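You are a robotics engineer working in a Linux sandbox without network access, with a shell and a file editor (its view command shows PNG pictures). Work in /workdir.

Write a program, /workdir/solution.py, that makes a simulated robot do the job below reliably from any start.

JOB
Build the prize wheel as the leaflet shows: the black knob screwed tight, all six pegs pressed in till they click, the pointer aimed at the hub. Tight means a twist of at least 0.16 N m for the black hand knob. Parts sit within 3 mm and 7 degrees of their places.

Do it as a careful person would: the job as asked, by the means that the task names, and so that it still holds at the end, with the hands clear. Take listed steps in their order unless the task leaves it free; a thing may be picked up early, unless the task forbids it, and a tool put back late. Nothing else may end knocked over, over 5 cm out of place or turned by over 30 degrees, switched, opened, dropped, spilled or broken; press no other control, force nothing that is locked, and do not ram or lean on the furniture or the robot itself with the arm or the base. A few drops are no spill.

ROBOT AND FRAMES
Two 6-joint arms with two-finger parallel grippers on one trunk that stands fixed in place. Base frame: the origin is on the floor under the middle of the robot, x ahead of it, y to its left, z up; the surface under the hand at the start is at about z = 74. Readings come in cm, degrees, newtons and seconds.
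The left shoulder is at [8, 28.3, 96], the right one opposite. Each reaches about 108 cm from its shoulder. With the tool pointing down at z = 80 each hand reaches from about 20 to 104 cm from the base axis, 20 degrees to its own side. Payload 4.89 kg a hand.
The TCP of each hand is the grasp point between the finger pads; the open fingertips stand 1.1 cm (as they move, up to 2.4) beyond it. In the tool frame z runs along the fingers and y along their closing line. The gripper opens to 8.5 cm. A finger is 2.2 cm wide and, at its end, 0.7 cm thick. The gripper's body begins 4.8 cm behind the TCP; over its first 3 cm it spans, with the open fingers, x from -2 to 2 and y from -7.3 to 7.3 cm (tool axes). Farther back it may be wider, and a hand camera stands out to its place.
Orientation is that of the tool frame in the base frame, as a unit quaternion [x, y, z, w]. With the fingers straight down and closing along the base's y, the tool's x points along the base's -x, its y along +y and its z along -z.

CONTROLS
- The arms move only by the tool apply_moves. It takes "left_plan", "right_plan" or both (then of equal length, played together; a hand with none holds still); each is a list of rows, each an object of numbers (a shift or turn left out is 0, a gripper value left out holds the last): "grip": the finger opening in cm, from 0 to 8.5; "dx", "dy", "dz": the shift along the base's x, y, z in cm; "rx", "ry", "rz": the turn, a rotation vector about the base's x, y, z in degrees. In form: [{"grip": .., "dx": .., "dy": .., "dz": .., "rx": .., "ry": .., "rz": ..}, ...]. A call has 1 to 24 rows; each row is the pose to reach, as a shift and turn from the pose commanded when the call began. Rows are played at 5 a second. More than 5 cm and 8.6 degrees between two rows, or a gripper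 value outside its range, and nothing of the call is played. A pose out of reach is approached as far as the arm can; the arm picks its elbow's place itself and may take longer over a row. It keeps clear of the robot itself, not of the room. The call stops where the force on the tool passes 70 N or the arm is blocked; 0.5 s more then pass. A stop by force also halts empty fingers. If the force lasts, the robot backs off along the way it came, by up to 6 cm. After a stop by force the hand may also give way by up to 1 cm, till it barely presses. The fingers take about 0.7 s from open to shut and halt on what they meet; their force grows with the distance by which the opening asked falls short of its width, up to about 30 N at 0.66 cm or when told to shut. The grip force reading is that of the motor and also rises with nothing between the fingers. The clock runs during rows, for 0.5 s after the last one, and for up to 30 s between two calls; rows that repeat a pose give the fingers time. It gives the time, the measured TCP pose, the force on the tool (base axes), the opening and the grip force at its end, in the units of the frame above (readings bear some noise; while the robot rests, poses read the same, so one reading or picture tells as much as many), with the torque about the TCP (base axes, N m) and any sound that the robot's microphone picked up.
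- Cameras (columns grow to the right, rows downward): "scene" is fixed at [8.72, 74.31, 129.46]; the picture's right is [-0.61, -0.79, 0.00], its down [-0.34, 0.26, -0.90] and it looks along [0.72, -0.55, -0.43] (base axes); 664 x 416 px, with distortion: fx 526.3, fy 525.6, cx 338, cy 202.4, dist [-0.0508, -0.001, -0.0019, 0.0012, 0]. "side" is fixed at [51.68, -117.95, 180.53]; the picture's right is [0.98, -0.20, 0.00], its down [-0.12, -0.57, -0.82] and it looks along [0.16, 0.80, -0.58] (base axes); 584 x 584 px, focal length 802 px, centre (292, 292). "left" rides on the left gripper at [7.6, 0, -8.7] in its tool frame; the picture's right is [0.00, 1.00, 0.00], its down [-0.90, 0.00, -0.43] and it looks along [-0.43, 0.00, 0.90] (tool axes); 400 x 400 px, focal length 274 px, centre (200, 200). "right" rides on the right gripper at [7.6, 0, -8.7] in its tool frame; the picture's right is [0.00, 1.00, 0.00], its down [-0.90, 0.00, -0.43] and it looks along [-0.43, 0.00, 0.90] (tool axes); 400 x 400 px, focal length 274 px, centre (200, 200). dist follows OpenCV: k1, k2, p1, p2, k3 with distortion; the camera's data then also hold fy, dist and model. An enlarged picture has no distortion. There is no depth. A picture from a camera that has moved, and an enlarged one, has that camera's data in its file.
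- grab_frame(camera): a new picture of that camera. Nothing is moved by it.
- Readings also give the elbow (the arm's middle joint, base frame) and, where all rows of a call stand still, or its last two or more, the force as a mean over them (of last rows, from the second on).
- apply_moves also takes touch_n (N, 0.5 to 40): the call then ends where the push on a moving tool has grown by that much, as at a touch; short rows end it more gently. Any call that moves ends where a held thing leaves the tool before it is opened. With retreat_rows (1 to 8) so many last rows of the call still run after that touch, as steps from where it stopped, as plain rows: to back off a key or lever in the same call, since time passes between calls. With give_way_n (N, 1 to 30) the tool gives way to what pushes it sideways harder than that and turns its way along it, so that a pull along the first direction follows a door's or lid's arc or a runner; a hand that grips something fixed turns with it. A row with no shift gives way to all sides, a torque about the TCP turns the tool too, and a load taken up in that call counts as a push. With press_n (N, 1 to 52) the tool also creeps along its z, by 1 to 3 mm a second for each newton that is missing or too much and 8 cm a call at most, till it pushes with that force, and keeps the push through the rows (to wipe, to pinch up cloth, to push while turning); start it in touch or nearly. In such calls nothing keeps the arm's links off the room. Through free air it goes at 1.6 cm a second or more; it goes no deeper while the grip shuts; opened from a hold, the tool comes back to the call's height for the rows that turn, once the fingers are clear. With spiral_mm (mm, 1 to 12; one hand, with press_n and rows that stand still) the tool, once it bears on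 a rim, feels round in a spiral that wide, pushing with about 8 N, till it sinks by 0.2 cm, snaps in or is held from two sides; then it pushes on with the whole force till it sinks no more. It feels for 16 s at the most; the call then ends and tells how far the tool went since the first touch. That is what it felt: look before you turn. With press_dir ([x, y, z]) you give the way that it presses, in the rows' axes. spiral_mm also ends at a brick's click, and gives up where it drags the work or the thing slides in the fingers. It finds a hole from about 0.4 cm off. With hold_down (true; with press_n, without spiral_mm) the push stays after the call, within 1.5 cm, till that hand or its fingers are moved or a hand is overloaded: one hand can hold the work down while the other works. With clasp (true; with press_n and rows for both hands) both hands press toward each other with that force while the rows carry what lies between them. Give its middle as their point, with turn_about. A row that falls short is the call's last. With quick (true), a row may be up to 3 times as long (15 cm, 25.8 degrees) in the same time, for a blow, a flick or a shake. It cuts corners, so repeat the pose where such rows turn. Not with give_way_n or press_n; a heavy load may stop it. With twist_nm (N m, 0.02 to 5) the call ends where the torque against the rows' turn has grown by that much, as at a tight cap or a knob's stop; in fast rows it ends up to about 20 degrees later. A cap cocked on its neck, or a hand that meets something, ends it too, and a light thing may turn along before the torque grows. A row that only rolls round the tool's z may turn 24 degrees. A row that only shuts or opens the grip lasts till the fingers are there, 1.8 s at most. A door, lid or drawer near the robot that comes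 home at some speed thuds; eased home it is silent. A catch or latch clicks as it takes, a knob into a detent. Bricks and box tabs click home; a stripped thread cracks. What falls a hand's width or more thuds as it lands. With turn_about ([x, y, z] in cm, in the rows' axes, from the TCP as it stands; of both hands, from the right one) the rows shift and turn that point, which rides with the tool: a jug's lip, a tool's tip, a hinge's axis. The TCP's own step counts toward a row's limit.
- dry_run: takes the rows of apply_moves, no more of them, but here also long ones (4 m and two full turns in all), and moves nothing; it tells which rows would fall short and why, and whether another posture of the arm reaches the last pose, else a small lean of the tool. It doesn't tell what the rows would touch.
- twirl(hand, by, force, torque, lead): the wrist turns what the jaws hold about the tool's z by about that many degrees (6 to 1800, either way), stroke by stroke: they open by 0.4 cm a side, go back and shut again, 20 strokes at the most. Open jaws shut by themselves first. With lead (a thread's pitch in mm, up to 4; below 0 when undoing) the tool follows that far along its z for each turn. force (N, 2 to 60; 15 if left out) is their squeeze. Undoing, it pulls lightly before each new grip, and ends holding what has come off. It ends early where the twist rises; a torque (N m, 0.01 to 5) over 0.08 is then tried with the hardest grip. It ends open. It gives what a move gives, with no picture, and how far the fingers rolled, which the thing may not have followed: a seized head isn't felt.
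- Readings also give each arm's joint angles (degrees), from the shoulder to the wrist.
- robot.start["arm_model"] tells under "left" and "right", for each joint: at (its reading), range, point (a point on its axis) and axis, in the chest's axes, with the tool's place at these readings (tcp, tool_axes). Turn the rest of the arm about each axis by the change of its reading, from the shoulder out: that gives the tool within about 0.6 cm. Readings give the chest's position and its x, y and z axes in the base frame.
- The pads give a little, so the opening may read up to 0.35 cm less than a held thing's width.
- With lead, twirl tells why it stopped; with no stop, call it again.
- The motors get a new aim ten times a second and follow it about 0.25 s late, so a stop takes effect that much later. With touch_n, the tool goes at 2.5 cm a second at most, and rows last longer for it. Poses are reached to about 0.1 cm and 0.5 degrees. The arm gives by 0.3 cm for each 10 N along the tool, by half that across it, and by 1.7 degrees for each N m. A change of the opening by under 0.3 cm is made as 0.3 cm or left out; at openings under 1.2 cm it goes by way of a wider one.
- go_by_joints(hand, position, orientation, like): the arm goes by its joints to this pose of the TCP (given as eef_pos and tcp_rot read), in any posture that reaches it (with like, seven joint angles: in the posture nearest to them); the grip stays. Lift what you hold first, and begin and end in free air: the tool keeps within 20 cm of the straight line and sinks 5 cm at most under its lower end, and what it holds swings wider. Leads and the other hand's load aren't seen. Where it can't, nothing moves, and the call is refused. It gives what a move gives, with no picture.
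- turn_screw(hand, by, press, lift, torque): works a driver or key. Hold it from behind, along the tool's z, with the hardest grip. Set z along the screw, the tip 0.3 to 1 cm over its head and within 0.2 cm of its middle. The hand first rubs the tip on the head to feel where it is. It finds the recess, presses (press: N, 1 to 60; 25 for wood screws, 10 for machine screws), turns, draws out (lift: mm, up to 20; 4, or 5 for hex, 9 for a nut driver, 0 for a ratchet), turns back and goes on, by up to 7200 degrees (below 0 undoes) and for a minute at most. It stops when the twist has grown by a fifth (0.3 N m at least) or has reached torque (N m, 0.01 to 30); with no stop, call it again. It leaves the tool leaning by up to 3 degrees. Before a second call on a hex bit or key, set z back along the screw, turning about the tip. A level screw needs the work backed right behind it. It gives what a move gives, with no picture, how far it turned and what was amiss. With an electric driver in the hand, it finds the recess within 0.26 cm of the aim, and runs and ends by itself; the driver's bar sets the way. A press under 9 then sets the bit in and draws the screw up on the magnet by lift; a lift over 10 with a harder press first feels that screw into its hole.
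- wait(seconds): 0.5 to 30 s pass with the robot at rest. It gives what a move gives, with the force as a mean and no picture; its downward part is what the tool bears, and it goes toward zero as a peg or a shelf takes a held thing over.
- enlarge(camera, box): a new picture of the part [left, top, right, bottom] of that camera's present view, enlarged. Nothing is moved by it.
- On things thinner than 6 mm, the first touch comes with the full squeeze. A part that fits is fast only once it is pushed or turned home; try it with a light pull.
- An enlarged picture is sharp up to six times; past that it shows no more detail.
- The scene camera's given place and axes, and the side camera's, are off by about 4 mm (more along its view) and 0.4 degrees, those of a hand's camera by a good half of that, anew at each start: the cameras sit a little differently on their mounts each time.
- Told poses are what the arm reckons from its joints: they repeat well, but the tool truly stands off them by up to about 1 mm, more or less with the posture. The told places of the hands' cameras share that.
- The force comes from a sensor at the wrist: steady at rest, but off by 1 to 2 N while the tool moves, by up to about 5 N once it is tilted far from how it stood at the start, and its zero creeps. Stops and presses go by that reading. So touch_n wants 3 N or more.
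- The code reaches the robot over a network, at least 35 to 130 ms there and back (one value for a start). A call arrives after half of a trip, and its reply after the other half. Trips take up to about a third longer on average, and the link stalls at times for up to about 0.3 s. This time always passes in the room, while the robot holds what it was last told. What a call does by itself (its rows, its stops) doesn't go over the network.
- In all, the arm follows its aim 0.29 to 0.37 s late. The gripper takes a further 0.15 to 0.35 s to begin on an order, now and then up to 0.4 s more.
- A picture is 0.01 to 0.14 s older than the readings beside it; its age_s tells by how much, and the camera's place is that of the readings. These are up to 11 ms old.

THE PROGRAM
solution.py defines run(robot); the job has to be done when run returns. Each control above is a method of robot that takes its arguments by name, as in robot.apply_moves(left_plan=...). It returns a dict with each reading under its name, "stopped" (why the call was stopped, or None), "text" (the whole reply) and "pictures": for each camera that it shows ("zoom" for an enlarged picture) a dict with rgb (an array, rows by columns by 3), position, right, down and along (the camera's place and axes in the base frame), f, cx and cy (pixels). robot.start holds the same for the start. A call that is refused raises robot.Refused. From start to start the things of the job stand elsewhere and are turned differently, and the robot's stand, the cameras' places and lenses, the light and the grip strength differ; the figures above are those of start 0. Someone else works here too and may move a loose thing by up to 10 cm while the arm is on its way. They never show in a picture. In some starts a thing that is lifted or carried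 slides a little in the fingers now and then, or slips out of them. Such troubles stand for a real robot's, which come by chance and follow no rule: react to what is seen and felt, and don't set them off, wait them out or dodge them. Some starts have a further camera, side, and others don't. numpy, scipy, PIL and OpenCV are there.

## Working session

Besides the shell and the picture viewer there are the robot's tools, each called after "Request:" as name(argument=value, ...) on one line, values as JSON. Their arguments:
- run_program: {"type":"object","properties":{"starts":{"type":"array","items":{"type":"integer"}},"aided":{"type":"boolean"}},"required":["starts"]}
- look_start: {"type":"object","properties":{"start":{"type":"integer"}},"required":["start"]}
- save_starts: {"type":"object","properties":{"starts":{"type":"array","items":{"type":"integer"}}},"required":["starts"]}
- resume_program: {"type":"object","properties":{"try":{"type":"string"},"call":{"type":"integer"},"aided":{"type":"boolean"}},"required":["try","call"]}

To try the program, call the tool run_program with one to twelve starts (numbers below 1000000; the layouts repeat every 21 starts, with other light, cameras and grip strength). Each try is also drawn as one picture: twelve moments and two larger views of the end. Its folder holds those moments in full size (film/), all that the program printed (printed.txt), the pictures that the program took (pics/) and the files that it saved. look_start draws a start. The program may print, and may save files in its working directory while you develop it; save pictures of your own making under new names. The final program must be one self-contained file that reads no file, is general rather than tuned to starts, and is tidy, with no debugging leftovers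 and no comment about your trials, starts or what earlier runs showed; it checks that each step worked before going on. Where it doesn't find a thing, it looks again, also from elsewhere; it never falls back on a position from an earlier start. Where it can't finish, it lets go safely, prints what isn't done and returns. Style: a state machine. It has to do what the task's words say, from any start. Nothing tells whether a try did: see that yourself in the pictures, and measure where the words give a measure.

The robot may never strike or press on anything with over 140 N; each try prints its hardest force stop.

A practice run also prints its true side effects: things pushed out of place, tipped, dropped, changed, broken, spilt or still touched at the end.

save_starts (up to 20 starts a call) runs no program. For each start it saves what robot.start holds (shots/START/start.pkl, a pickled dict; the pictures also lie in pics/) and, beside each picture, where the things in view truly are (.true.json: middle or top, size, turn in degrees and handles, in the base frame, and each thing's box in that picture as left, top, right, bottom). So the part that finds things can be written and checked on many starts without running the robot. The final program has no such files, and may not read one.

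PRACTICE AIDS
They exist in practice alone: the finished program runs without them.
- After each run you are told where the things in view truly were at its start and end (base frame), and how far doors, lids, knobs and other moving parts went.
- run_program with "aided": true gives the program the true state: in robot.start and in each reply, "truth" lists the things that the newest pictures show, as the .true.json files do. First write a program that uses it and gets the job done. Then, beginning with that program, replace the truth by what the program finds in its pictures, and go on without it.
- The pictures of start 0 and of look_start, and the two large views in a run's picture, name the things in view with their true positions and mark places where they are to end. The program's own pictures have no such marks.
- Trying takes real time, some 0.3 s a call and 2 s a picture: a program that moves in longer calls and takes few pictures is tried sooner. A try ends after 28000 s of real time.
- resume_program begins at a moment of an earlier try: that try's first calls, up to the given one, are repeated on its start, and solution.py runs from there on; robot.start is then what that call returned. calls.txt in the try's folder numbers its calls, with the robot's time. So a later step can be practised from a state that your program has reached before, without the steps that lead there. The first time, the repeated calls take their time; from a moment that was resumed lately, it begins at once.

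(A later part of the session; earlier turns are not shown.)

View /workdir/dev/m0.png

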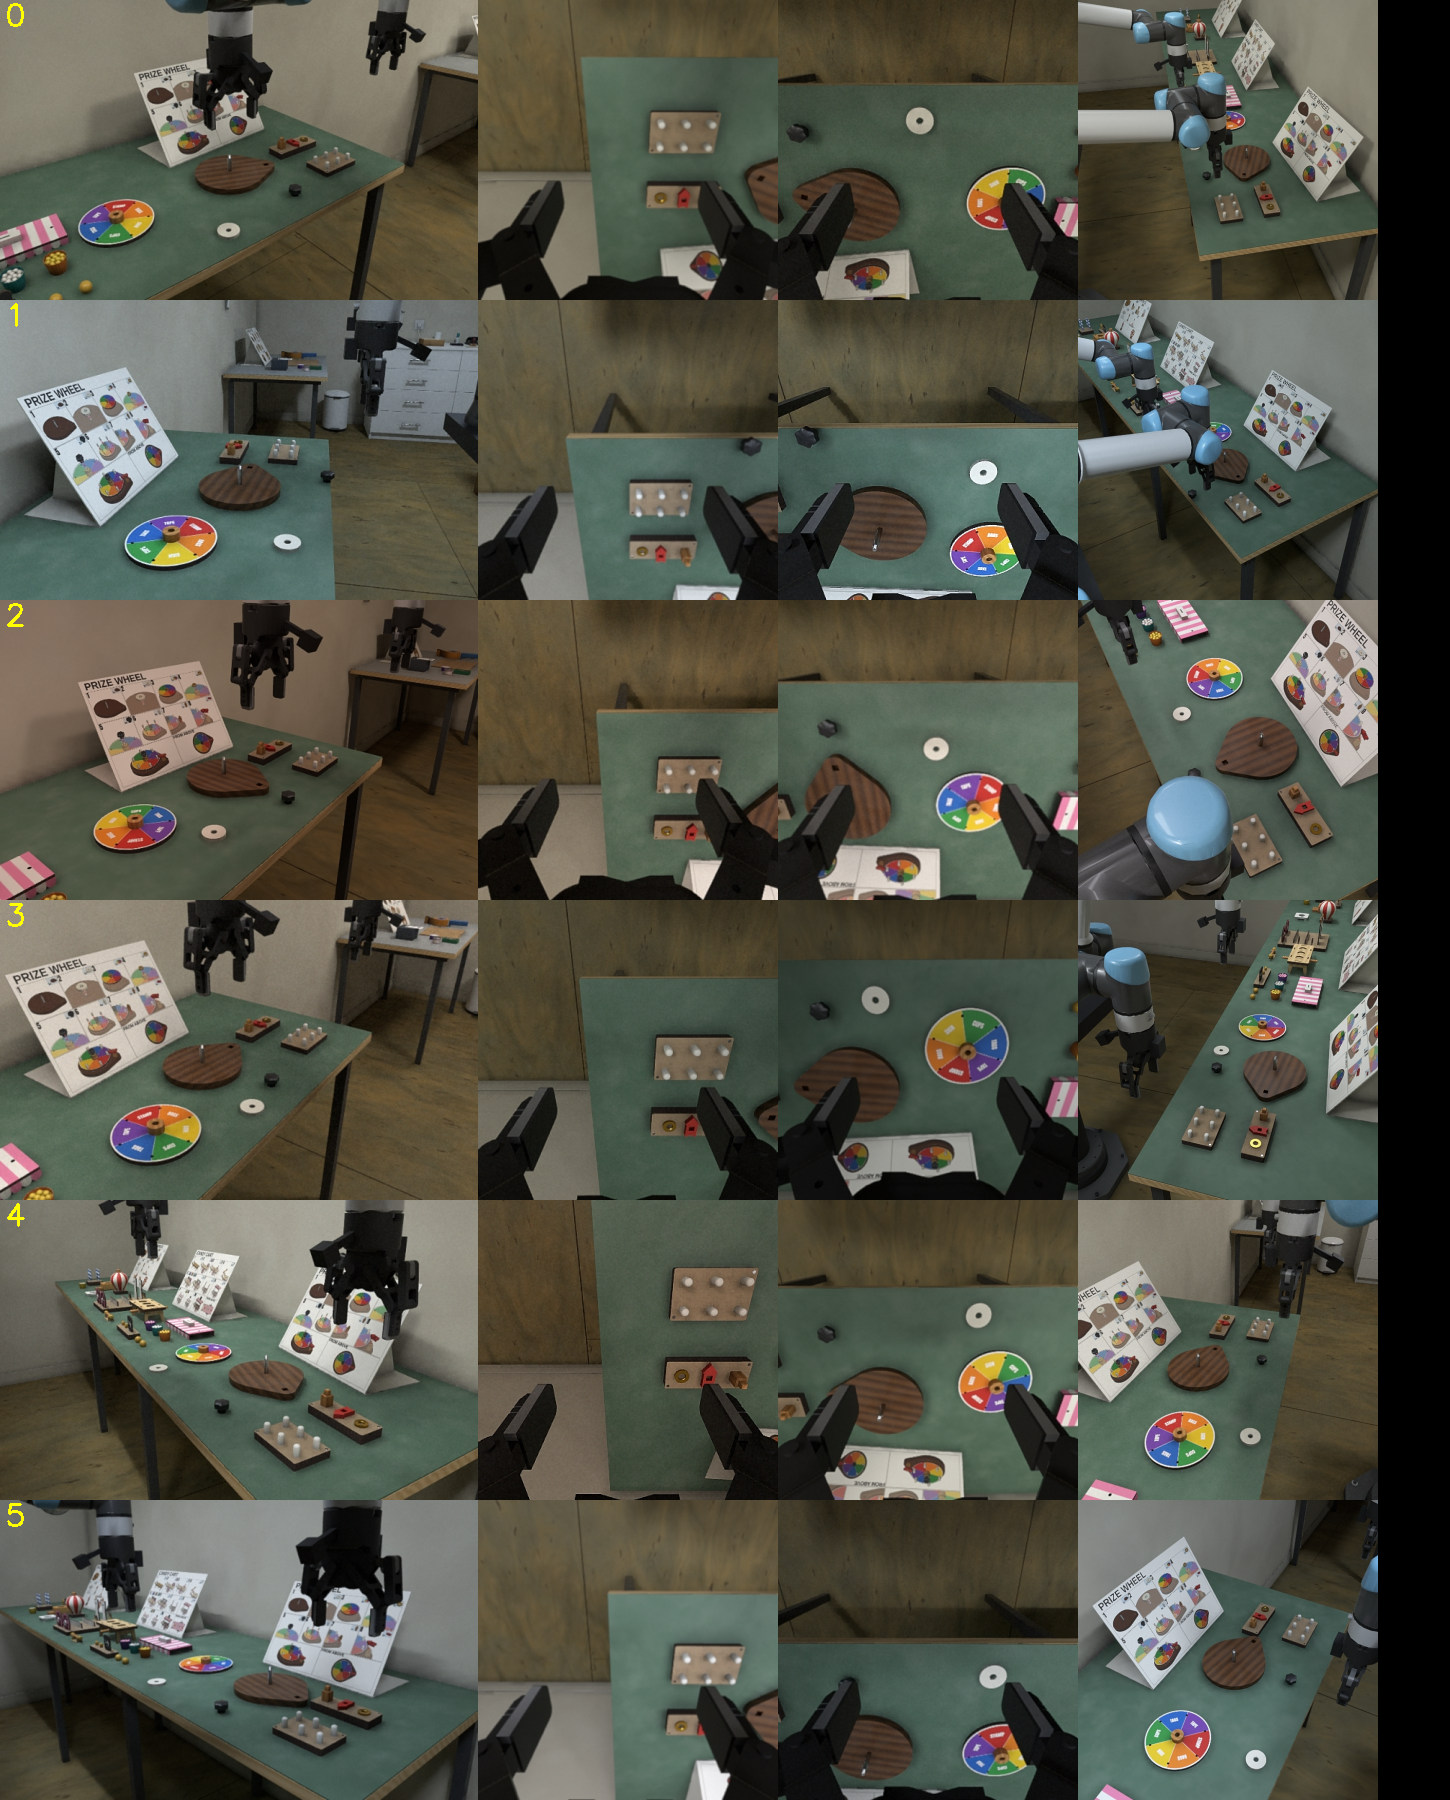

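```bash
cd /workdir; python3 - <<'E'
import re,collections
cur=None;D=collections.defaultdict(list)
for l in open('dev/all.txt'):
    if l.startswith('=='): cur=l.split()[1]; continue
    m=re.match(r'\s+(.*?) (\[.*?\]) (\[.*?\]) (\S+)',l)
    D[m[1]].append((cur,m[2],m[4]))
for k,v in D.items():
    if 'peg' in k: 
        print(k, [x for i,x in enumerate(v) if i%6==0]); continue
    print(k,v)
E
cat > solution.py <<'E'
import numpy as np, pickle
from PIL import Image
def run(robot):
    r = robot.enlarge(camera='scene', box=[5,50,265,280])
    print(r['text'])
    print({k:v for k,v in r['pictures']['zoom'].items() if k!='rgb'}, r['pictures']['zoom']['rgb'].shape)
    for b in ([10,85,130,180],[110,60,230,160],[40,140,160,230],[130,110,250,210],[70,190,190,280],[220,180,350,275],[320,145,400,205],[380,160,460,220],[320,230,400,300],[150,275,285,370]):
        r = robot.enlarge(camera='scene', box=b)
        print(r['pictures']['zoom']['rgb'].shape, r['pictures']['zoom']['f'])
E
```

```text
black hand knob [('0', '[68.5, 12.1, 75.3]', '-141.0'), ('1', '[60.9, 3.1, 75.3]', '-146.0'), ('2', '[68.3, 15.3, 75.3]', '-150.0'), ('3', '[68.9, 2.1, 75.3]', '132.0'), ('4', '[64.2, 1.5, 75.3]', '-34.0'), ('5', '[68.3, 4.4, 75.3]', '140.0'), ('6', '[64.6, -11.5, 75.3]', '131.0'), ('7', '[65.0, -5.4, 75.3]', '-46.0'), ('8', '[84.2, 2.4, 75.3]', '13.0'), ('9', '[68.6, 1.2, 75.3]', '158.0'), ('10', '[63.7, 5.8, 75.3]', '-144.0'), ('11', '[69.0, 4.4, 75.3]', '-15.0'), ('12', '[70.9, 10.3, 75.3]', '-14.0'), ('13', '[79.8, -1.2, 75.3]', '136.0'), ('14', '[65.1, 11.1, 75.3]', '40.0'), ('15', '[65.7, 9.2, 75.3]', '-167.0'), ('16', '[73.8, 20.9, 75.3]', '32.0'), ('17', '[69.2, -6.0, 75.3]', '26.0'), ('18', '[65.6, 7.1, 75.3]', '-10.0'), ('19', '[66.1, 5.1, 75.3]', '-16.0')]
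gold ball finial [('0', '[68.5, 67.0, 75.1]', '-90.0'), ('3', '[68.5, 52.0, 75.1]', '-90.0'), ('9', '[68.5, 57.0, 75.1]', '-90.0'), ('9', '[68.5, 62.5, 75.1]', '-90.0'), ('16', '[68.5, 67.0, 75.1]', '-90.0'), ('16', '[68.5, 72.5, 75.1]', '-90.0'), ('17', '[73.5, 57.0, 75.1]', '-90.0'), ('18', '[68.5, 67.0, 75.1]', '-90.0'), ('19', '[63.5, 57.0, 75.1]', '-90.0')]
rainbow wheel [('0', '[85.4, 54.4, 75.4]', '4.0'), ('1', '[90.7, 37.7, 75.4]', '-95.0'), ('2', '[88.1, 45.7, 75.4]', '171.0'), ('3', '[77.4, 30.9, 75.4]', '11.0'), ('4', '[77.6, 39.0, 75.4]', '-11.0'), ('5', '[87.5, 37.0, 75.4]', '-136.0'), ('6', '[75.9, 35.2, 75.4]', '-99.0'), ('7', '[91.2, 30.7, 75.4]', '-140.0'), ('8', '[84.5, 49.1, 75.4]', '56.0'), ('9', '[88.8, 34.8, 75.4]', '-151.0'), ('10', '[84.0, 38.9, 75.4]', '81.0'), ('11', '[91.0, 51.9, 75.4]', '-28.0'), ('12', '[85.6, 51.1, 75.4]', '-43.0'), ('13', '[87.8, 47.2, 75.4]', '-100.0'), ('14', '[87.4, 40.6, 75.4]', '83.0'), ('15', '[81.2, 31.9, 75.4]', '98.0'), ('16', '[88.9, 45.4, 75.4]', '171.0'), ('17', '[88.5, 38.4, 75.4]', '-23.0'), ('18', '[87.8, 41.1, 75.4]', '-113.0'), ('19', '[79.4, 40.1, 75.4]', '140.0')]
red pointer [('0', '[88.1, -6.5, 76.6]', '0.0'), ('1', '[88.9, -12.0, 76.6]', '3.0'), ('2', '[88.5, -5.6, 76.6]', '-4.0'), ('3', '[88.1, -21.5, 76.6]', '0.0'), ('4', '[83.1, -16.5, 76.6]', '0.0'), ('5', '[88.1, -16.5, 76.6]', '0.0'), ('6', '[83.1, -21.5, 76.6]', '0.0'), ('7', '[88.1, -21.5, 76.6]', '0.0'), ('8', '[93.5, -5.6, 76.6]', '-3.0'), ('9', '[88.1, -16.5, 76.6]', '0.0'), ('10', '[88.2, -6.2, 76.6]', '-2.0'), ('11', '[93.1, -6.9, 76.6]', '4.0'), ('12', '[88.0, -6.9, 76.6]', '1.0'), ('13', '[93.5, -11.7, 76.6]', '-2.0'), ('14', '[88.8, -16.8, 76.6]', '5.0'), ('15', '[88.7, -16.4, 76.6]', '4.0'), ('16', '[88.1, -6.5, 76.6]', '0.0'), ('17',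 '[93.1, -16.5, 76.6]', '0.0'), ('18', '[88.1, -6.5, 76.6]', '0.0'), ('19', '[83.9, -16.4, 76.6]', '4.0')]
square pointer post [('0', '[88.5, -1.3, 77.3]', '-90.0'), ('1', '[88.5, -6.3, 77.3]', '-90.0'), ('2', '[88.5, -1.3, 77.3]', '-90.0'), ('3', '[88.5, -16.3, 77.3]', '-90.0'), ('4', '[83.5, -11.3, 77.3]', '-90.0'), ('5', '[88.5, -11.3, 77.3]', '-90.0'), ('6', '[83.5, -16.3, 77.3]', '-90.0'), ('7', '[88.5, -16.3, 77.3]', '-90.0'), ('8', '[93.5, -1.3, 77.3]', '-90.0'), ('9', '[88.5, -11.3, 77.3]', '-90.0'), ('10', '[88.5, -1.3, 77.3]', '-90.0'), ('11', '[93.5, -1.3, 77.3]', '-90.0'), ('12', '[88.5, -1.3, 77.3]', '-90.0'), ('13', '[93.5, -6.3, 77.3]', '-90.0'), ('14', '[88.5, -11.3, 77.3]', '-90.0'), ('15', '[88.5, -11.3, 77.3]', '-90.0'), ('16', '[88.5, -1.3, 77.3]', '-90.0'), ('17', '[93.5, -11.3, 77.3]', '-90.0'), ('18', '[88.5, -1.3, 77.3]', '-90.0'), ('19', '[83.5, -11.3, 77.3]', '-90.0')]
thick brass washer [('0', '[88.5, -11.5, 76.3]', '-90.0'), ('1', '[88.5, -16.5, 76.3]', '-90.0'), ('2', '[88.5, -11.5, 76.3]', '-90.0'), ('3', '[88.5, -25.9, 76.3]', '-89.0'), ('4', '[83.5, -21.5, 76.3]', '-90.0'), ('5', '[88.5, -21.5, 76.3]', '-90.0'), ('6', '[83.7, -26.6, 76.3]', '88.0'), ('7', '[88.5, -26.5, 76.3]', '-90.0'), ('8', '[93.1, -14.3, 76.3]', '127.0'), ('9', '[88.5, -21.5, 76.3]', '-90.0'), ('10', '[88.5, -11.5, 76.3]', '-90.0'), ('11', '[93.5, -11.5, 76.3]', '-90.0'), ('12', '[88.5, -11.5, 76.3]', '-90.0'), ('13', '[93.5, -16.5, 76.3]', '-90.0'), ('14', '[89.1, -22.6, 76.3]', '-36.0'), ('15', '[88.5, -21.5, 76.3]', '-90.0'), ('16', '[87.9, -11.2, 76.3]', '6.0'), ('17', '[93.5, -21.5, 76.3]', '-90.0'), ('18', '[88.5, -11.5, 76.3]', '-90.0'), ('19', '[83.5, -21.5, 76.3]', '-90.0')]
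walnut wheel base [('0', '[86.4, 18.4, 77.6]', '-108.0'), ('1', '[82.0, 11.5, 77.6]', '-93.0'), ('2', '[86.5, 15.8, 77.6]', '-176.0'), ('3', '[87.0, 4.1, 77.6]', '-92.0'), ('4', '[82.7, 9.7, 77.6]', '-100.0'), ('5', '[86.5, 4.4, 77.6]', '-98.0'), ('6', '[80.9, 7.5, 77.6]', '-70.0'), ('7', '[80.5, -1.0, 77.6]', '-96.0'), ('8', '[89.5, 21.3, 77.6]', '-80.0'), ('9', '[88.2, 5.8, 77.6]', '-95.0'), ('10', '[83.4, 14.1, 77.6]', '14.0'), ('11', '[90.3, 20.7, 77.6]', '-95.0'), ('12', '[86.3, 19.0, 77.6]', '-83.0'), ('13', '[87.5, 19.0, 77.6]', '-93.0'), ('14', '[85.9, 5.5, 77.6]', '6.0'), ('15', '[81.4, 5.9, 77.6]', '-94.0'), ('16', '[88.8, 17.6, 77.6]', '-94.0'), ('17', '[90.2, 10.2, 77.6]', '-73.0'), ('18', '[86.0, 13.9, 77.6]', '-5.0'), ('19', '[83.6, 8.2, 77.6]', '-92.0')]
white bearing disc [('0', '[66.5, 35.2, 74.4]', '145.0'), ('1', '[68.7, 34.3, 74.4]', '69.0'), ('2', '[73.4, 36.7, 74.4]', '16.0'), ('3', '[67.1, 12.7, 74.4]', '119.0'), ('4', '[60.6, 33.4, 74.4]', '18.0'), ('5', '[66.7, 32.5, 74.4]', '-134.0'), ('6', '[63.1, 7.8, 74.4]', '-5.0'), ('7', '[74.6, 37.6, 74.4]', '-179.0'), ('8', '[71.4, 18.0, 74.4]', '125.0'), ('9', '[70.6, 33.2, 74.4]', '50.0'), ('10', '[68.9, 42.3, 74.4]', '-13.0'), ('11', '[71.7, 25.0, 74.4]', '-13.0'), ('12', '[69.2, 18.9, 74.4]', '-126.0'), ('13', '[69.1, 22.5, 74.4]', '-53.0'), ('14', '[84.3, 22.5, 74.4]', '-14.0'), ('15', '[65.0, 37.0, 74.4]', '-177.0'), ('16', '[67.1, 29.2, 74.4]', '-144.0'), ('17', '[71.2, 22.1, 74.4]', '-177.0'), ('18', '[70.1, 30.7, 74.4]', '-58.0'), ('19', '[66.3, 15.8, 74.4]', '-151.0')]
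white wheel peg [('0', '[71.2, -12.6, 76.2]', '-90.0'), ('1', '[71.2, -17.6, 76.2]', '-90.0'), ('2', '[71.2, -12.6, 76.2]', '-90.0'), ('3', '[71.2, -27.6, 76.2]', '-90.0'), ('4', '[66.2, -22.6, 76.2]', '-90.0'), ('5', '[71.2, -22.6, 76.2]', '-90.0'), ('6', '[66.2, -27.6, 76.2]', '-90.0'), ('7', '[71.2, -27.6, 76.2]', '-90.0'), ('8', '[76.2, -12.6, 76.2]', '-90.0'), ('9', '[71.2, -22.6, 76.2]', '-90.0'), ('10', '[71.2, -12.6, 76.2]', '-90.0'), ('11', '[76.2, -12.6, 76.2]', '-90.0'), ('12', '[71.2, -12.6, 76.2]', '-90.0'), ('13', '[76.2, -17.6, 76.2]', '-90.0'), ('14', '[71.2, -22.6, 76.2]', '-90.0'), ('15', '[71.2, -22.6, 76.2]', '-90.0'), ('16', '[71.2, -12.6, 76.2]', '-90.0'), ('17', '[76.2, -22.6, 76.2]', '-90.0'), ('18', '[71.2, -12.6, 76.2]', '-90.0'), ('19', '[66.2, -22.6, 76.2]', '-90.0')]
orange candy cup [('9', '[77.5, 60.0, 75.7]', '-90.0'), ('16', '[77.5, 70.0, 75.7]', '-90.0'), ('19', '[72.5, 60.0, 75.7]', '-90.0')]
```

Request:
run_program(starts=[3], aided=true)

```text
start 3: the program ran to its end; ended at 1 s after 11 calls; force stops 0; side effects: none; picture: runs/002_start3/film.png
truly, at the start (base frame, cm): walnut wheel base middle [87.0, 4.1, 77.6], turned -92.0 degrees; white bearing disc middle [67.1, 12.7, 74.4], turned 119.0 degrees; rainbow wheel middle [77.4, 30.9, 75.4], turned 11.0 degrees; thick brass washer middle [88.5, -25.9, 76.3], turned -89.0 degrees; square pointer post middle [88.5, -16.3, 77.3], turned -90.0 degrees; red pointer middle [88.1, -21.5, 76.6], turned 0.0 degrees; white wheel peg middle [71.2, -18.4, 76.2], turned -90.0 degrees; white wheel peg middle [75.8, -18.4, 76.2], turned -90.0 degrees; white wheel peg middle [71.2, -23.0, 76.2], turned -90.0 degrees; white wheel peg middle [75.8, -23.0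, 76.2], turned -90.0 degrees; white wheel peg middle [71.2, -27.6, 76.2], turned -90.0 degrees; white wheel peg middle [75.8, -27.6, 76.2], turned -90.0 degrees; black hand knob middle [68.9, 2.1, 75.3], turned 132.0 degrees; gold ball finial middle [68.5, 52.0, 75.1], turned -90.0 degrees
truly, at the end (base frame, cm): walnut wheel base middle [87.0, 4.1, 77.6], turned -92.0 degrees; white bearing disc middle [67.1, 12.7, 74.4], turned 119.0 degrees; rainbow wheel middle [77.4, 30.9, 75.4], turned 11.0 degrees; thick brass washer middle [88.5, -25.9, 76.3], turned -89.0 degrees; square pointer post middle [88.5, -16.3, 77.3], turned -90.0 degrees; red pointer middle [88.1, -21.5, 76.6], turned 0.0 degrees; white wheel peg middle [71.2, -18.4, 76.2], turned -90.0 degrees; white wheel peg middle [75.8, -18.4, 76.2], turned -90.0 degrees; white wheel peg middle [71.2, -23.0, 76.2], turned -90.0 degrees; white wheel peg middle [75.8, -23.0, 76.2], turned -90.0 degrees; white wheel peg middle [71.2, -27.6, 76.2], turned -90.0 degrees; white wheel peg middle [75.8, -27.6, 76.2], turned -90.0 degrees; black hand knob middle [68.9, 2.1, 75.3], turned 132.0 degrees; gold ball finial middle [68.5, 52.0, 75.1], turned -90.0 degrees
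1.76 times; it has an f, cx and cy of its own
{'position': array([ 27.81,  70.09, 124.27]), 'right': array([-0.8119, -0.5838,  0.    ]), 'down': array([-0.2583,  0.3592, -0.8968]), 'along': array([ 0.5235, -0.7281, -0.4425]), 'f': 961.4, 'cx': 627.0, 'cy': 274.3, 'age_s': 0.099} (415, 664, 3)
(415, 664, 3) 2330.0
(415, 664, 3) 2231.8
(415, 664, 3) 2473.7
(415, 664, 3) 2245.1
(415, 664, 3) 2476.0
(415, 664, 3) 2373.9
(415, 664, 3) 3770.5
(415, 664, 3) 3765.2
(415, 664, 3) 3224.0
(415, 664, 3) 2330.0
```

```bash
cd /workdir; ls -R runs/002_start3; cat runs/002_start3/calls.txt; python3 - <<'E'
from PIL import Image
import glob, numpy as np
fs=sorted(glob.glob('runs/002_start3/pics/*zoom.png'))
print(fs)
ims=[np.array(Image.open(f).convert('RGB')) for f in fs]
Image.fromarray(np.vstack([np.hstack(ims[0:2]),np.hstack(ims[2:4]),np.hstack(ims[4:6])])).save('dev/a.png')
Image.fromarray(np.vstack([np.hstack(ims[6:8]),np.hstack(ims[8:10]),np.hstack([ims[10],ims[10]])])).save('dev/b.png')
E
```

```text
runs/002_start3:
calls.txt
film
film.png
pics
printed.txt
solution.py

runs/002_start3/film:
00_0s.png
01_0s.png
02_0s.png
03_0s.png
04_0s.png
05_0s.png
06_1s.png
07_1s.png
08_1s.png
09_1s.png
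10_1s.png
11_1s.png

runs/002_start3/pics:
000_left.json
000_left.png
000_right.json
000_right.png
000_scene.json
000_scene.png
000_side.json
000_side.png
001_zoom.json
001_zoom.png
002_zoom.json
002_zoom.png
003_zoom.json
003_zoom.png
004_zoom.json
004_zoom.png
005_zoom.json
005_zoom.png
006_zoom.json
006_zoom.png
007_zoom.json
007_zoom.png
008_zoom.json
008_zoom.png
009_zoom.json
009_zoom.png
010_zoom.json
010_zoom.png
011_zoom.json
011_zoom.png
1 0.1 s enlarge
2 0.2 s enlarge
3 0.6 s enlarge
4 0.7 s enlarge
5 0.8 s enlarge
6 0.9 s enlarge
7 1.0 s enlarge
8 1.1 s enlarge
9 1.2 s enlarge
10 1.3 s enlarge
11 1.4 s enlarge
['runs/002_start3/pics/001_zoom.png', 'runs/002_start3/pics/002_zoom.png', 'runs/002_start3/pics/003_zoom.png', 'runs/002_start3/pics/004_zoom.png', 'runs/002_start3/pics/005_zoom.png', 'runs/002_start3/pics/006_zoom.png', 'runs/002_start3/pics/007_zoom.png', 'runs/002_start3/pics/008_zoom.png', 'runs/002_start3/pics/009_zoom.png', 'runs/002_start3/pics/010_zoom.png', 'runs/002_start3/pics/011_zoom.png']
```

View /workdir/dev/a.png

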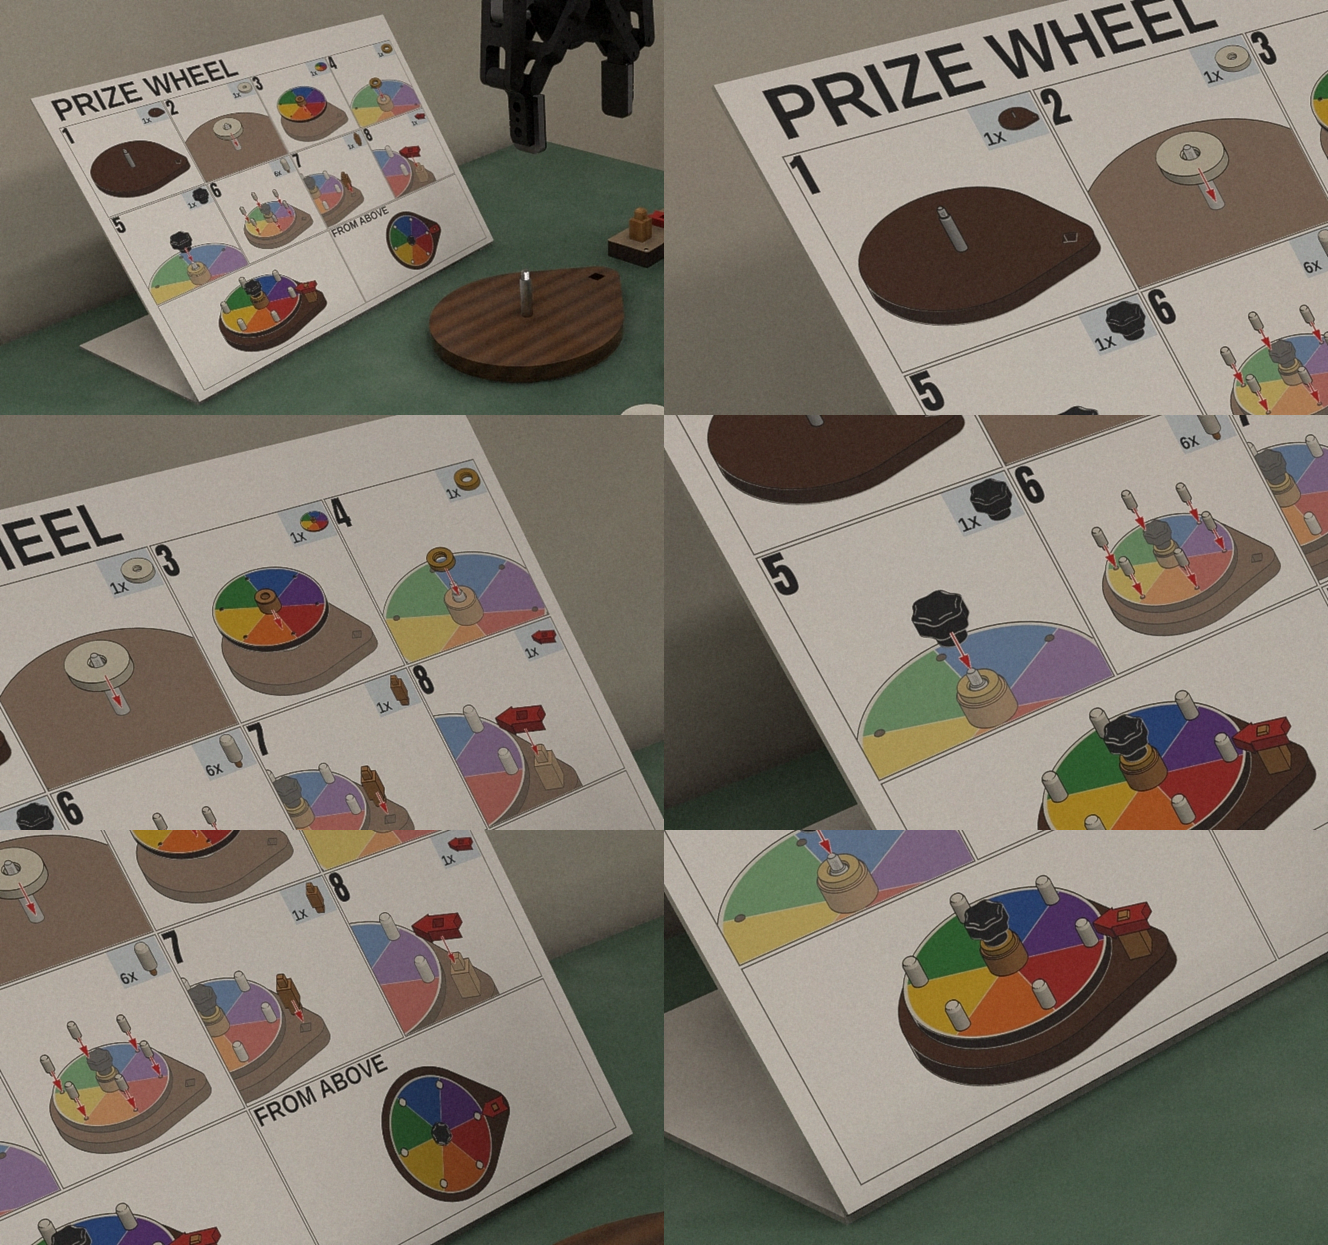

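View /workdir/dev/b.png

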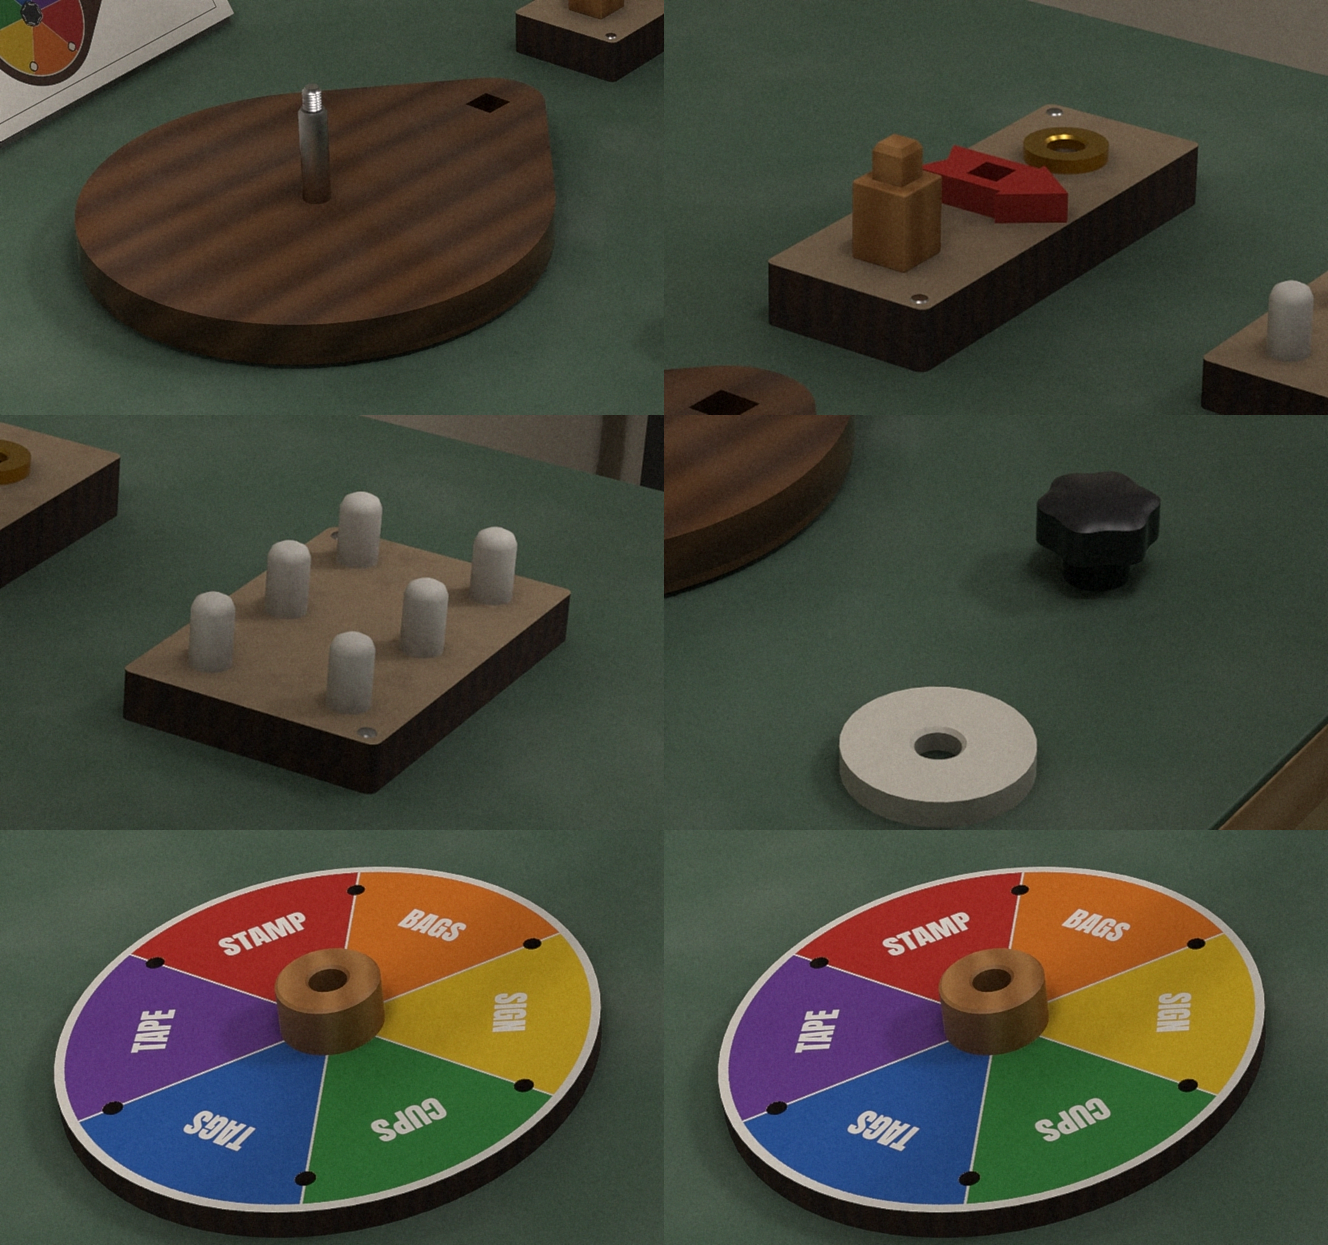

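```bash
cd /workdir; cat > dev/reach.py <<'E'
import pickle, json, numpy as np
from scipy.spatial.transform import Rotation as Rot
s=pickle.load(open('/workdir/shots/0/start.pkl','rb'))
m=s['arm_model']['left']
P=np.array(m['point']);A=np.array(m['axis'])
def perp(v,a): return np.linalg.norm(v-(v@a)*a)
print('upper',perp(P[3]-P[1],A[1]),'fore',perp(P[4]-P[3],A[1]),'lateral',(P[6]-P[0])@A[1],'d5',(P[6]-P[4])@A[5],'d6',P[6][2]-m['tcp'][2], P[5][2]-m['tcp'][2])
def things(i):
    T={}
    for c in ['scene','left','right','side']:
        for t in json.load(open(f'/workdir/shots/{i}/pics/000_{c}.true.json'))['things']:
            T[(t['name'],tuple(t['centre']))]=t
    return list(T.values())
def d(p): return '%3.0f/%3.0f'%(np.hypot(p[0]-6,p[1]-42),np.hypot(p[0]-6,p[1]+42))
print('   axle    socket  washer  post    pointer farpeg  nearpeg knob    disc    wheel')
for i in range(20):
    T=things(i); g=lambda n:[t for t in T if n in t['name']]
    b=g('base')[0]; u=np.array([np.cos(np.radians(b['yaw'])),np.sin(np.radians(b['yaw']))]); ax=np.array(b['centre'][:2])-1.9*u
    pg=sorted(g('peg'),key=lambda t:np.hypot(t['centre'][0]-6,t['centre'][1]-42))
    print('%2d'%i,d(ax),d(ax+11.4*u),d(g('washer')[0]['centre']),d(g('post')[0]['centre']),d(g('red pointer')[0]['centre']),d(pg[-1]['centre']),d(pg[0]['centre']),d(g('knob')[0]['centre']),d(g('disc')[0]['centre']),d(g('rainbow')[0]['centre']),ax.round(1),b['yaw'])
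E
python3 dev/reach.py
cat > dev/base.py <<'E'
import numpy as np, pickle, time
from scipy.spatial.transform import Rotation as Rot
DOWN = Rot.from_quat([0,1,0,0])
def orient(yaw=0, tilt=0):
    return Rot.from_euler('z',yaw,degrees=True)*Rot.from_euler('y',-tilt,degrees=True)*DOWN
class Hand:
    def __init__(s, robot, name):
        s.robot=robot; s.name=name; s.r=robot.start
    @property
    def pos(s): return np.array(s.r[s.name+'_eef_pos'])
    @property
    def rot(s): return Rot.from_quat(s.r[s.name+'_tcp_rot'])
    @property
    def force(s): return np.array(s.r[s.name+'_wrist_force'])
    def show(s,tag=''):
        r=s.r;n=s.name
        print(tag,'t',r['time_s'],'pos',r[n+'_eef_pos'],'rot',r[n+'_tcp_rot'],'F',r[n+'_wrist_force'],'T',r[n+'_torque'],'open',r[n+'_opening'],r[n+'_finger_force'],'stop',r['stopped'],
              [l for l in r['text'].split('\n') if not l.startswith(('left_','right_','chest','time_s'))])
    def rows(s,rows,**kw):
        s.r=s.robot.apply_moves(**{s.name+'_plan':rows},**kw); return s.r
    def go(s,pos=None,rot=None,grip=None,step=3.0,hold=1,**kw):
        d=np.zeros(3) if pos is None else np.array(pos,float)-s.pos
        w=np.zeros(3) if rot is None else (rot*s.rot.inv()).as_rotvec(degrees=True)
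        n=int(max(1,np.ceil(np.linalg.norm(d)/step),np.ceil(np.linalg.norm(w)/8)))
        done=0
        while done<n:
            k=min(22,n-done); rows=[]
            for i in list(range(1,k+1))+([k]*hold if done+k==n else []):
                row=dict(zip(('dx','dy','dz','rx','ry','rz'),map(float,np.r_[d,w]*i/n)))
                if grip is not None: row['grip']=grip
                rows.append(row)
            s.rows(rows,**kw); done+=k
            if s.r['stopped']: break
        return s.r
    def grip(s,w): return s.rows([{'grip':w}])
    def frame(s): return s.robot.grab_frame(camera=s.name)
    def zoom(s,p,size):
        c=s.rot.apply([7.6,0,-8.7])+s.pos
        v=s.rot.inv().apply(np.array(p)-c)
        dz=v@[-.43,0,.903]; u=200+274.3*v[1]/dz; w=200+274.3*(v@[-.903,0,-.43])/dz
        h=max(34,274.3*size/dz/2); h=min(h,199); u=np.clip(u,h,400-h); w=np.clip(w,h,400-h)
        return s.robot.enlarge(camera=s.name,box=[int(u-h),int(w-h),int(u+h),int(w+h)])
def truth(r,name): return [t for t in r['truth'] if name in t['name']] if isinstance(r['truth'],list) else [t for t in r['truth']['things'] if name in t['name']]
E
cat dev/base.py > solution.py; cat >> solution.py <<'E'
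def run(robot):
    print(type(robot.start['truth']), str(robot.start['truth'])[:300])
    L=Hand(robot,'left')
    t=time.time()
    r=L.go([70,25,85]); print(r['text'], list(r), list(r['pictures']), time.time()-t)
    for w in (8.5,7,5.5,4,2.5,1.3,0):
        L.grip(w); L.show('grip')
        L.go([70,25,77.2]); L.show('near')
        L.go([70,25,74.8],step=0.12,touch_n=4,hold=0); L.show('touch')
        L.r=robot.wait(seconds=0.5); L.show('wait')
        L.go(L.pos+[0,0,0.5]); L.show('up .5')
        L.go([70,25,78.2])
    print(time.time()-t)
    r=L.frame(); print(r['text'],list(r))
    r=robot.dry_run(left_plan=[dict(dx=20,dy=-40,dz=0)]); print(r['text'],list(r))
    r=robot.dry_run(left_plan=[dict(rz=90),dict(rz=180),dict(rz=270)]); print(r['text'],list(r))
E
```

```text
upper 42.50221702648842 fore 39.202215479879406 lateral -13.403892 d5 9.997934999999996 d6 14.2 24.209999999999997
   axle    socket  washer  post    pointer farpeg  nearpeg knob    disc    wheel
 0  84/102  84/ 93  98/ 88  93/ 92  95/ 89  89/ 76  79/ 76  69/ 83  61/ 98  80/125 [87.  20.2] -108.0
 1  81/ 94  85/ 87 101/ 86  96/ 90  99/ 88  92/ 74  82/ 73  67/ 71  63/ 99  85/116 [82.1 13.4] -93.0
 2  86/101  76/ 91  98/ 88  93/ 92  95/ 90  89/ 76  79/ 76  68/ 85  68/104  82/120 [88.4 15.9] -176.0
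 3  89/ 94  94/ 89 107/ 84 101/ 86 104/ 85  99/ 71  89/ 69  74/ 77  68/ 82  72/102 [87.1  6. ] -92.0
 4  83/ 94  86/ 86 100/ 80  94/ 83  97/ 81  91/ 68  82/ 67  71/ 73  55/ 93  72/108 [83.  11.6] -100.0
 5  88/ 94  92/ 87 104/ 85  98/ 88 101/ 86  95/ 72  86/ 71  73/ 78  61/ 96  82/114 [86.8  6.3] -98.0
 6  81/ 90  89/ 88 104/ 79  97/ 82 100/ 80  95/ 66  85/ 65  79/ 66  67/ 76  70/104 [80.3  9.3] -70.0
 7  85/ 86  90/ 80 107/ 84 101/ 86 104/ 85  99/ 71  89/ 69  76/ 69  69/105  86/112 [80.7  0.9] -96.0
 8  85/106  90/101 104/ 91  98/ 97 100/ 95  93/ 80  84/ 80  88/ 90  70/ 89  79/120 [89.2 23.2] -80.0
 9  89/ 96  93/ 90 104/ 85  98/ 88 101/ 86  95/ 72  86/ 71  75/ 76  65/ 99  83/113 [88.4  7.7] -95.0
10  81/ 94  90/104  98/ 88  93/ 92  95/ 90  89/ 76  79/ 76  68/ 75  63/105  78/112 [81.6 13.6] 14.0
11  87/106  89/ 99 103/ 93  98/ 97 100/ 94  93/ 80  84/ 80  73/ 78  68/ 94  86/127 [90.5 22.6] -95.0
12  83/102  88/ 96  98/ 88  93/ 92  95/ 89  89/ 76  79/ 76  72/ 83  67/ 88  80/122 [86.1 20.9] -83.0
13  84/103  87/ 96 105/ 91 100/ 95 103/ 93  96/ 79  86/ 78  86/ 84  66/ 90  82/121 [87.6 20.9] -93.0
14  86/ 91  96/102 105/ 85  98/ 88 102/ 87  95/ 72  86/ 71  67/ 79  81/101  81/116 [84.   5.3] 6.0
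15  83/ 90  88/ 84 104/ 85  98/ 88 101/ 87  95/ 72  86/ 71  68/ 79  59/ 99  76/105 [81.5  7.8] -94.0
16  86/103  89/ 96  98/ 88  93/ 92  95/ 89  89/ 76  79/ 76  71/ 92  62/ 94  83/120 [88.9 19.5] -94.0
17  89/100  96/ 97 108/ 90 102/ 93 105/ 91  99/ 77  89/ 76  79/ 73  68/ 91  83/115 [89.6 12. ] -73.0
18  83/ 96  94/105  98/ 88  93/ 92  95/ 89  89/ 76  79/ 76  69/ 77  65/ 97  82/117 [84.1 14.1] -5.0
19  84/ 94  89/ 87 100/ 80  94/ 83  97/ 82  91/ 68  82/ 67  71/ 76  66/ 84  73/110 [83.7 10.1] -92.0
```

Request:
run_program(starts=[0], aided=true)

```text
start 0: the program ran to its end; ended at 65 s after 46 calls; force stops 0; side effects: none; picture: runs/003_start0/film.png
truly, at the start (base frame, cm): walnut wheel base middle [86.4, 18.4, 77.6], turned -108.0 degrees; white bearing disc middle [66.5, 35.2, 74.4], turned 145.0 degrees; rainbow wheel middle [85.4, 54.4, 75.4], turned 4.0 degrees; thick brass washer middle [88.5, -11.5, 76.3], turned -90.0 degrees; square pointer post middle [88.5, -1.3, 77.3], turned -90.0 degrees; red pointer middle [88.1, -6.5, 76.6], turned 0.0 degrees; white wheel peg middle [71.2, -3.4, 76.2], turned -90.0 degrees; white wheel peg middle [75.8, -3.4, 76.2], turned -90.0 degrees; white wheel peg middle [71.2, -8.0, 76.2], turned -90.0 degrees; white wheel peg middle [75.8, -8.0, 76.2], turned -90.0 degrees; white wheel peg middle [71.2, -12.6, 76.2], turned -90.0 degrees; white wheel peg middle [75.8, -12.6, 76.2], turned -90.0 degrees; black hand knob middle [68.5, 12.1, 75.3], turned -141.0 degrees; gold ball finial middle [68.5, 67.0, 75.1], turned -90.0 degrees
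truly, at the end (base frame, cm): walnut wheel base middle [86.4, 18.4, 77.6], turned -108.0 degrees; white bearing disc middle [66.5, 35.2, 74.4], turned 145.0 degrees; rainbow wheel middle [85.4, 54.4, 75.4], turned 4.0 degrees; thick brass washer middle [88.5, -11.5, 76.3], turned -90.0 degrees; square pointer post middle [88.5, -1.3, 77.3], turned -90.0 degrees; red pointer middle [88.1, -6.5, 76.6], turned 0.0 degrees; white wheel peg middle [71.2, -3.4, 76.2], turned -90.0 degrees; white wheel peg middle [75.8, -3.4, 76.2], turned -90.0 degrees; white wheel peg middle [71.2, -8.0, 76.2], turned -90.0 degrees; white wheel peg middle [75.8, -8.0, 76.2], turned -90.0 degrees; white wheel peg middle [71.2, -12.6, 76.2], turned -90.0 degrees; white wheel peg middle [75.8, -12.6, 76.2], turned -90.0 degrees; black hand knob middle [68.5, 12.1, 75.3], turned -141.0 degrees; gold ball finial middle [68.5, 67.0, 75.1], turned -90.0 degrees
e force on the tool changed by as much as was asked; the commanded pose now lies on the row's line, as far along as the tool got ["left joints allow a turn about the tool's z of: [170.0, -170.0]", "stopped in row 10 (left hand): the force on the tool changed by as much as was asked; the commanded pose now lies on the row's line, as far along as the tool got"]
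wait t 54.1 pos [70.04, 25.0, 76.39] rot [0.0, 1.0, 0.0, -0.001] F [0.1, -0.4, 0.5] T [0.07, 0.02, 0.01] open 1.32 0.0 stop None []
up .5 t 55.2 pos [70.05, 24.99, 76.9] rot [0.0, 1.0, 0.0, -0.001] F [0.1, -0.4, -0.2] T [0.06, 0.02, 0.0] open 1.32 0.0 stop None ["left joints allow a turn about the tool's z of: [170.0, -170.0]"]
grip t 57.5 pos [69.93, 24.95, 78.19] rot [0.0, 1.0, 0.0, -0.001] F [-0.3, -0.2, -0.5] T [0.01, -0.05, 0.0] open 0.0 21.9 stop None ["left joints allow a turn about the tool's z of: [170.0, -170.0]"]
near t 58.6 pos [70.02, 25.05, 77.16] rot [0.0, 1.0, 0.0, -0.001] F [0.0, -0.6, 0.0] T [0.09, 0.01, 0.03] open 0.0 21.8 stop None ["left joints allow a turn about the tool's z of: [170.0, -170.0]"]
touch t 61.2 pos [69.98, 25.01, 76.34] rot [0.0, 1.0, 0.0, -0.001] F [0.1, -0.1, 0.5] T [0.0, 0.02, 0.03] open 0.0 21.3 stop stopped in row 10 (left hand): the force on the tool changed by as much as was asked; the commanded pose now lies on the row's line, as far along as the tool got ["left joints allow a turn about the tool's z of: [170.0, -170.0]", "stopped in row 10 (left hand): the force on the tool changed by as much as was asked; the commanded pose now lies on the row's line, as far along as the tool got"]
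wait t 62.3 pos [69.98, 25.01, 76.34] rot [0.0, 1.0, 0.0, -0.001] F [-0.2, 0.1, 0.6] T [-0.02, -0.03, 0.03] open 0.0 22.1 stop None []
up .5 t 63.4 pos [70.02, 25.03, 76.87] rot [0.0, 1.0, 0.0, -0.001] F [0.4, -0.3, -0.4] T [0.03, 0.06, 0.0] open 0.0 21.6 stop None ["left joints allow a turn about the tool's z of: [170.0, -170.0]"]
16.29049324989319
taken ['stopped', 'text', 'taken', 'truth', 'pictures']
left hand would fall short: row 1 (row 1: joint 3 at its end (1 is at the shoulder); short by 10.5 cm and 0.0 degrees; no clear posture reaches the last pose from here) ['stopped', 'text', 'left hand would fall short', 'truth', 'pictures']
left hand would fall short: row 2, 3 (row 2: joint 6 at its end (1 is at the shoulder); short by 0.1 cm and 8.0 degrees; another posture of the arm reaches the last pose) ['stopped', 'text', 'left hand would fall short', 'truth', 'pictures']
```

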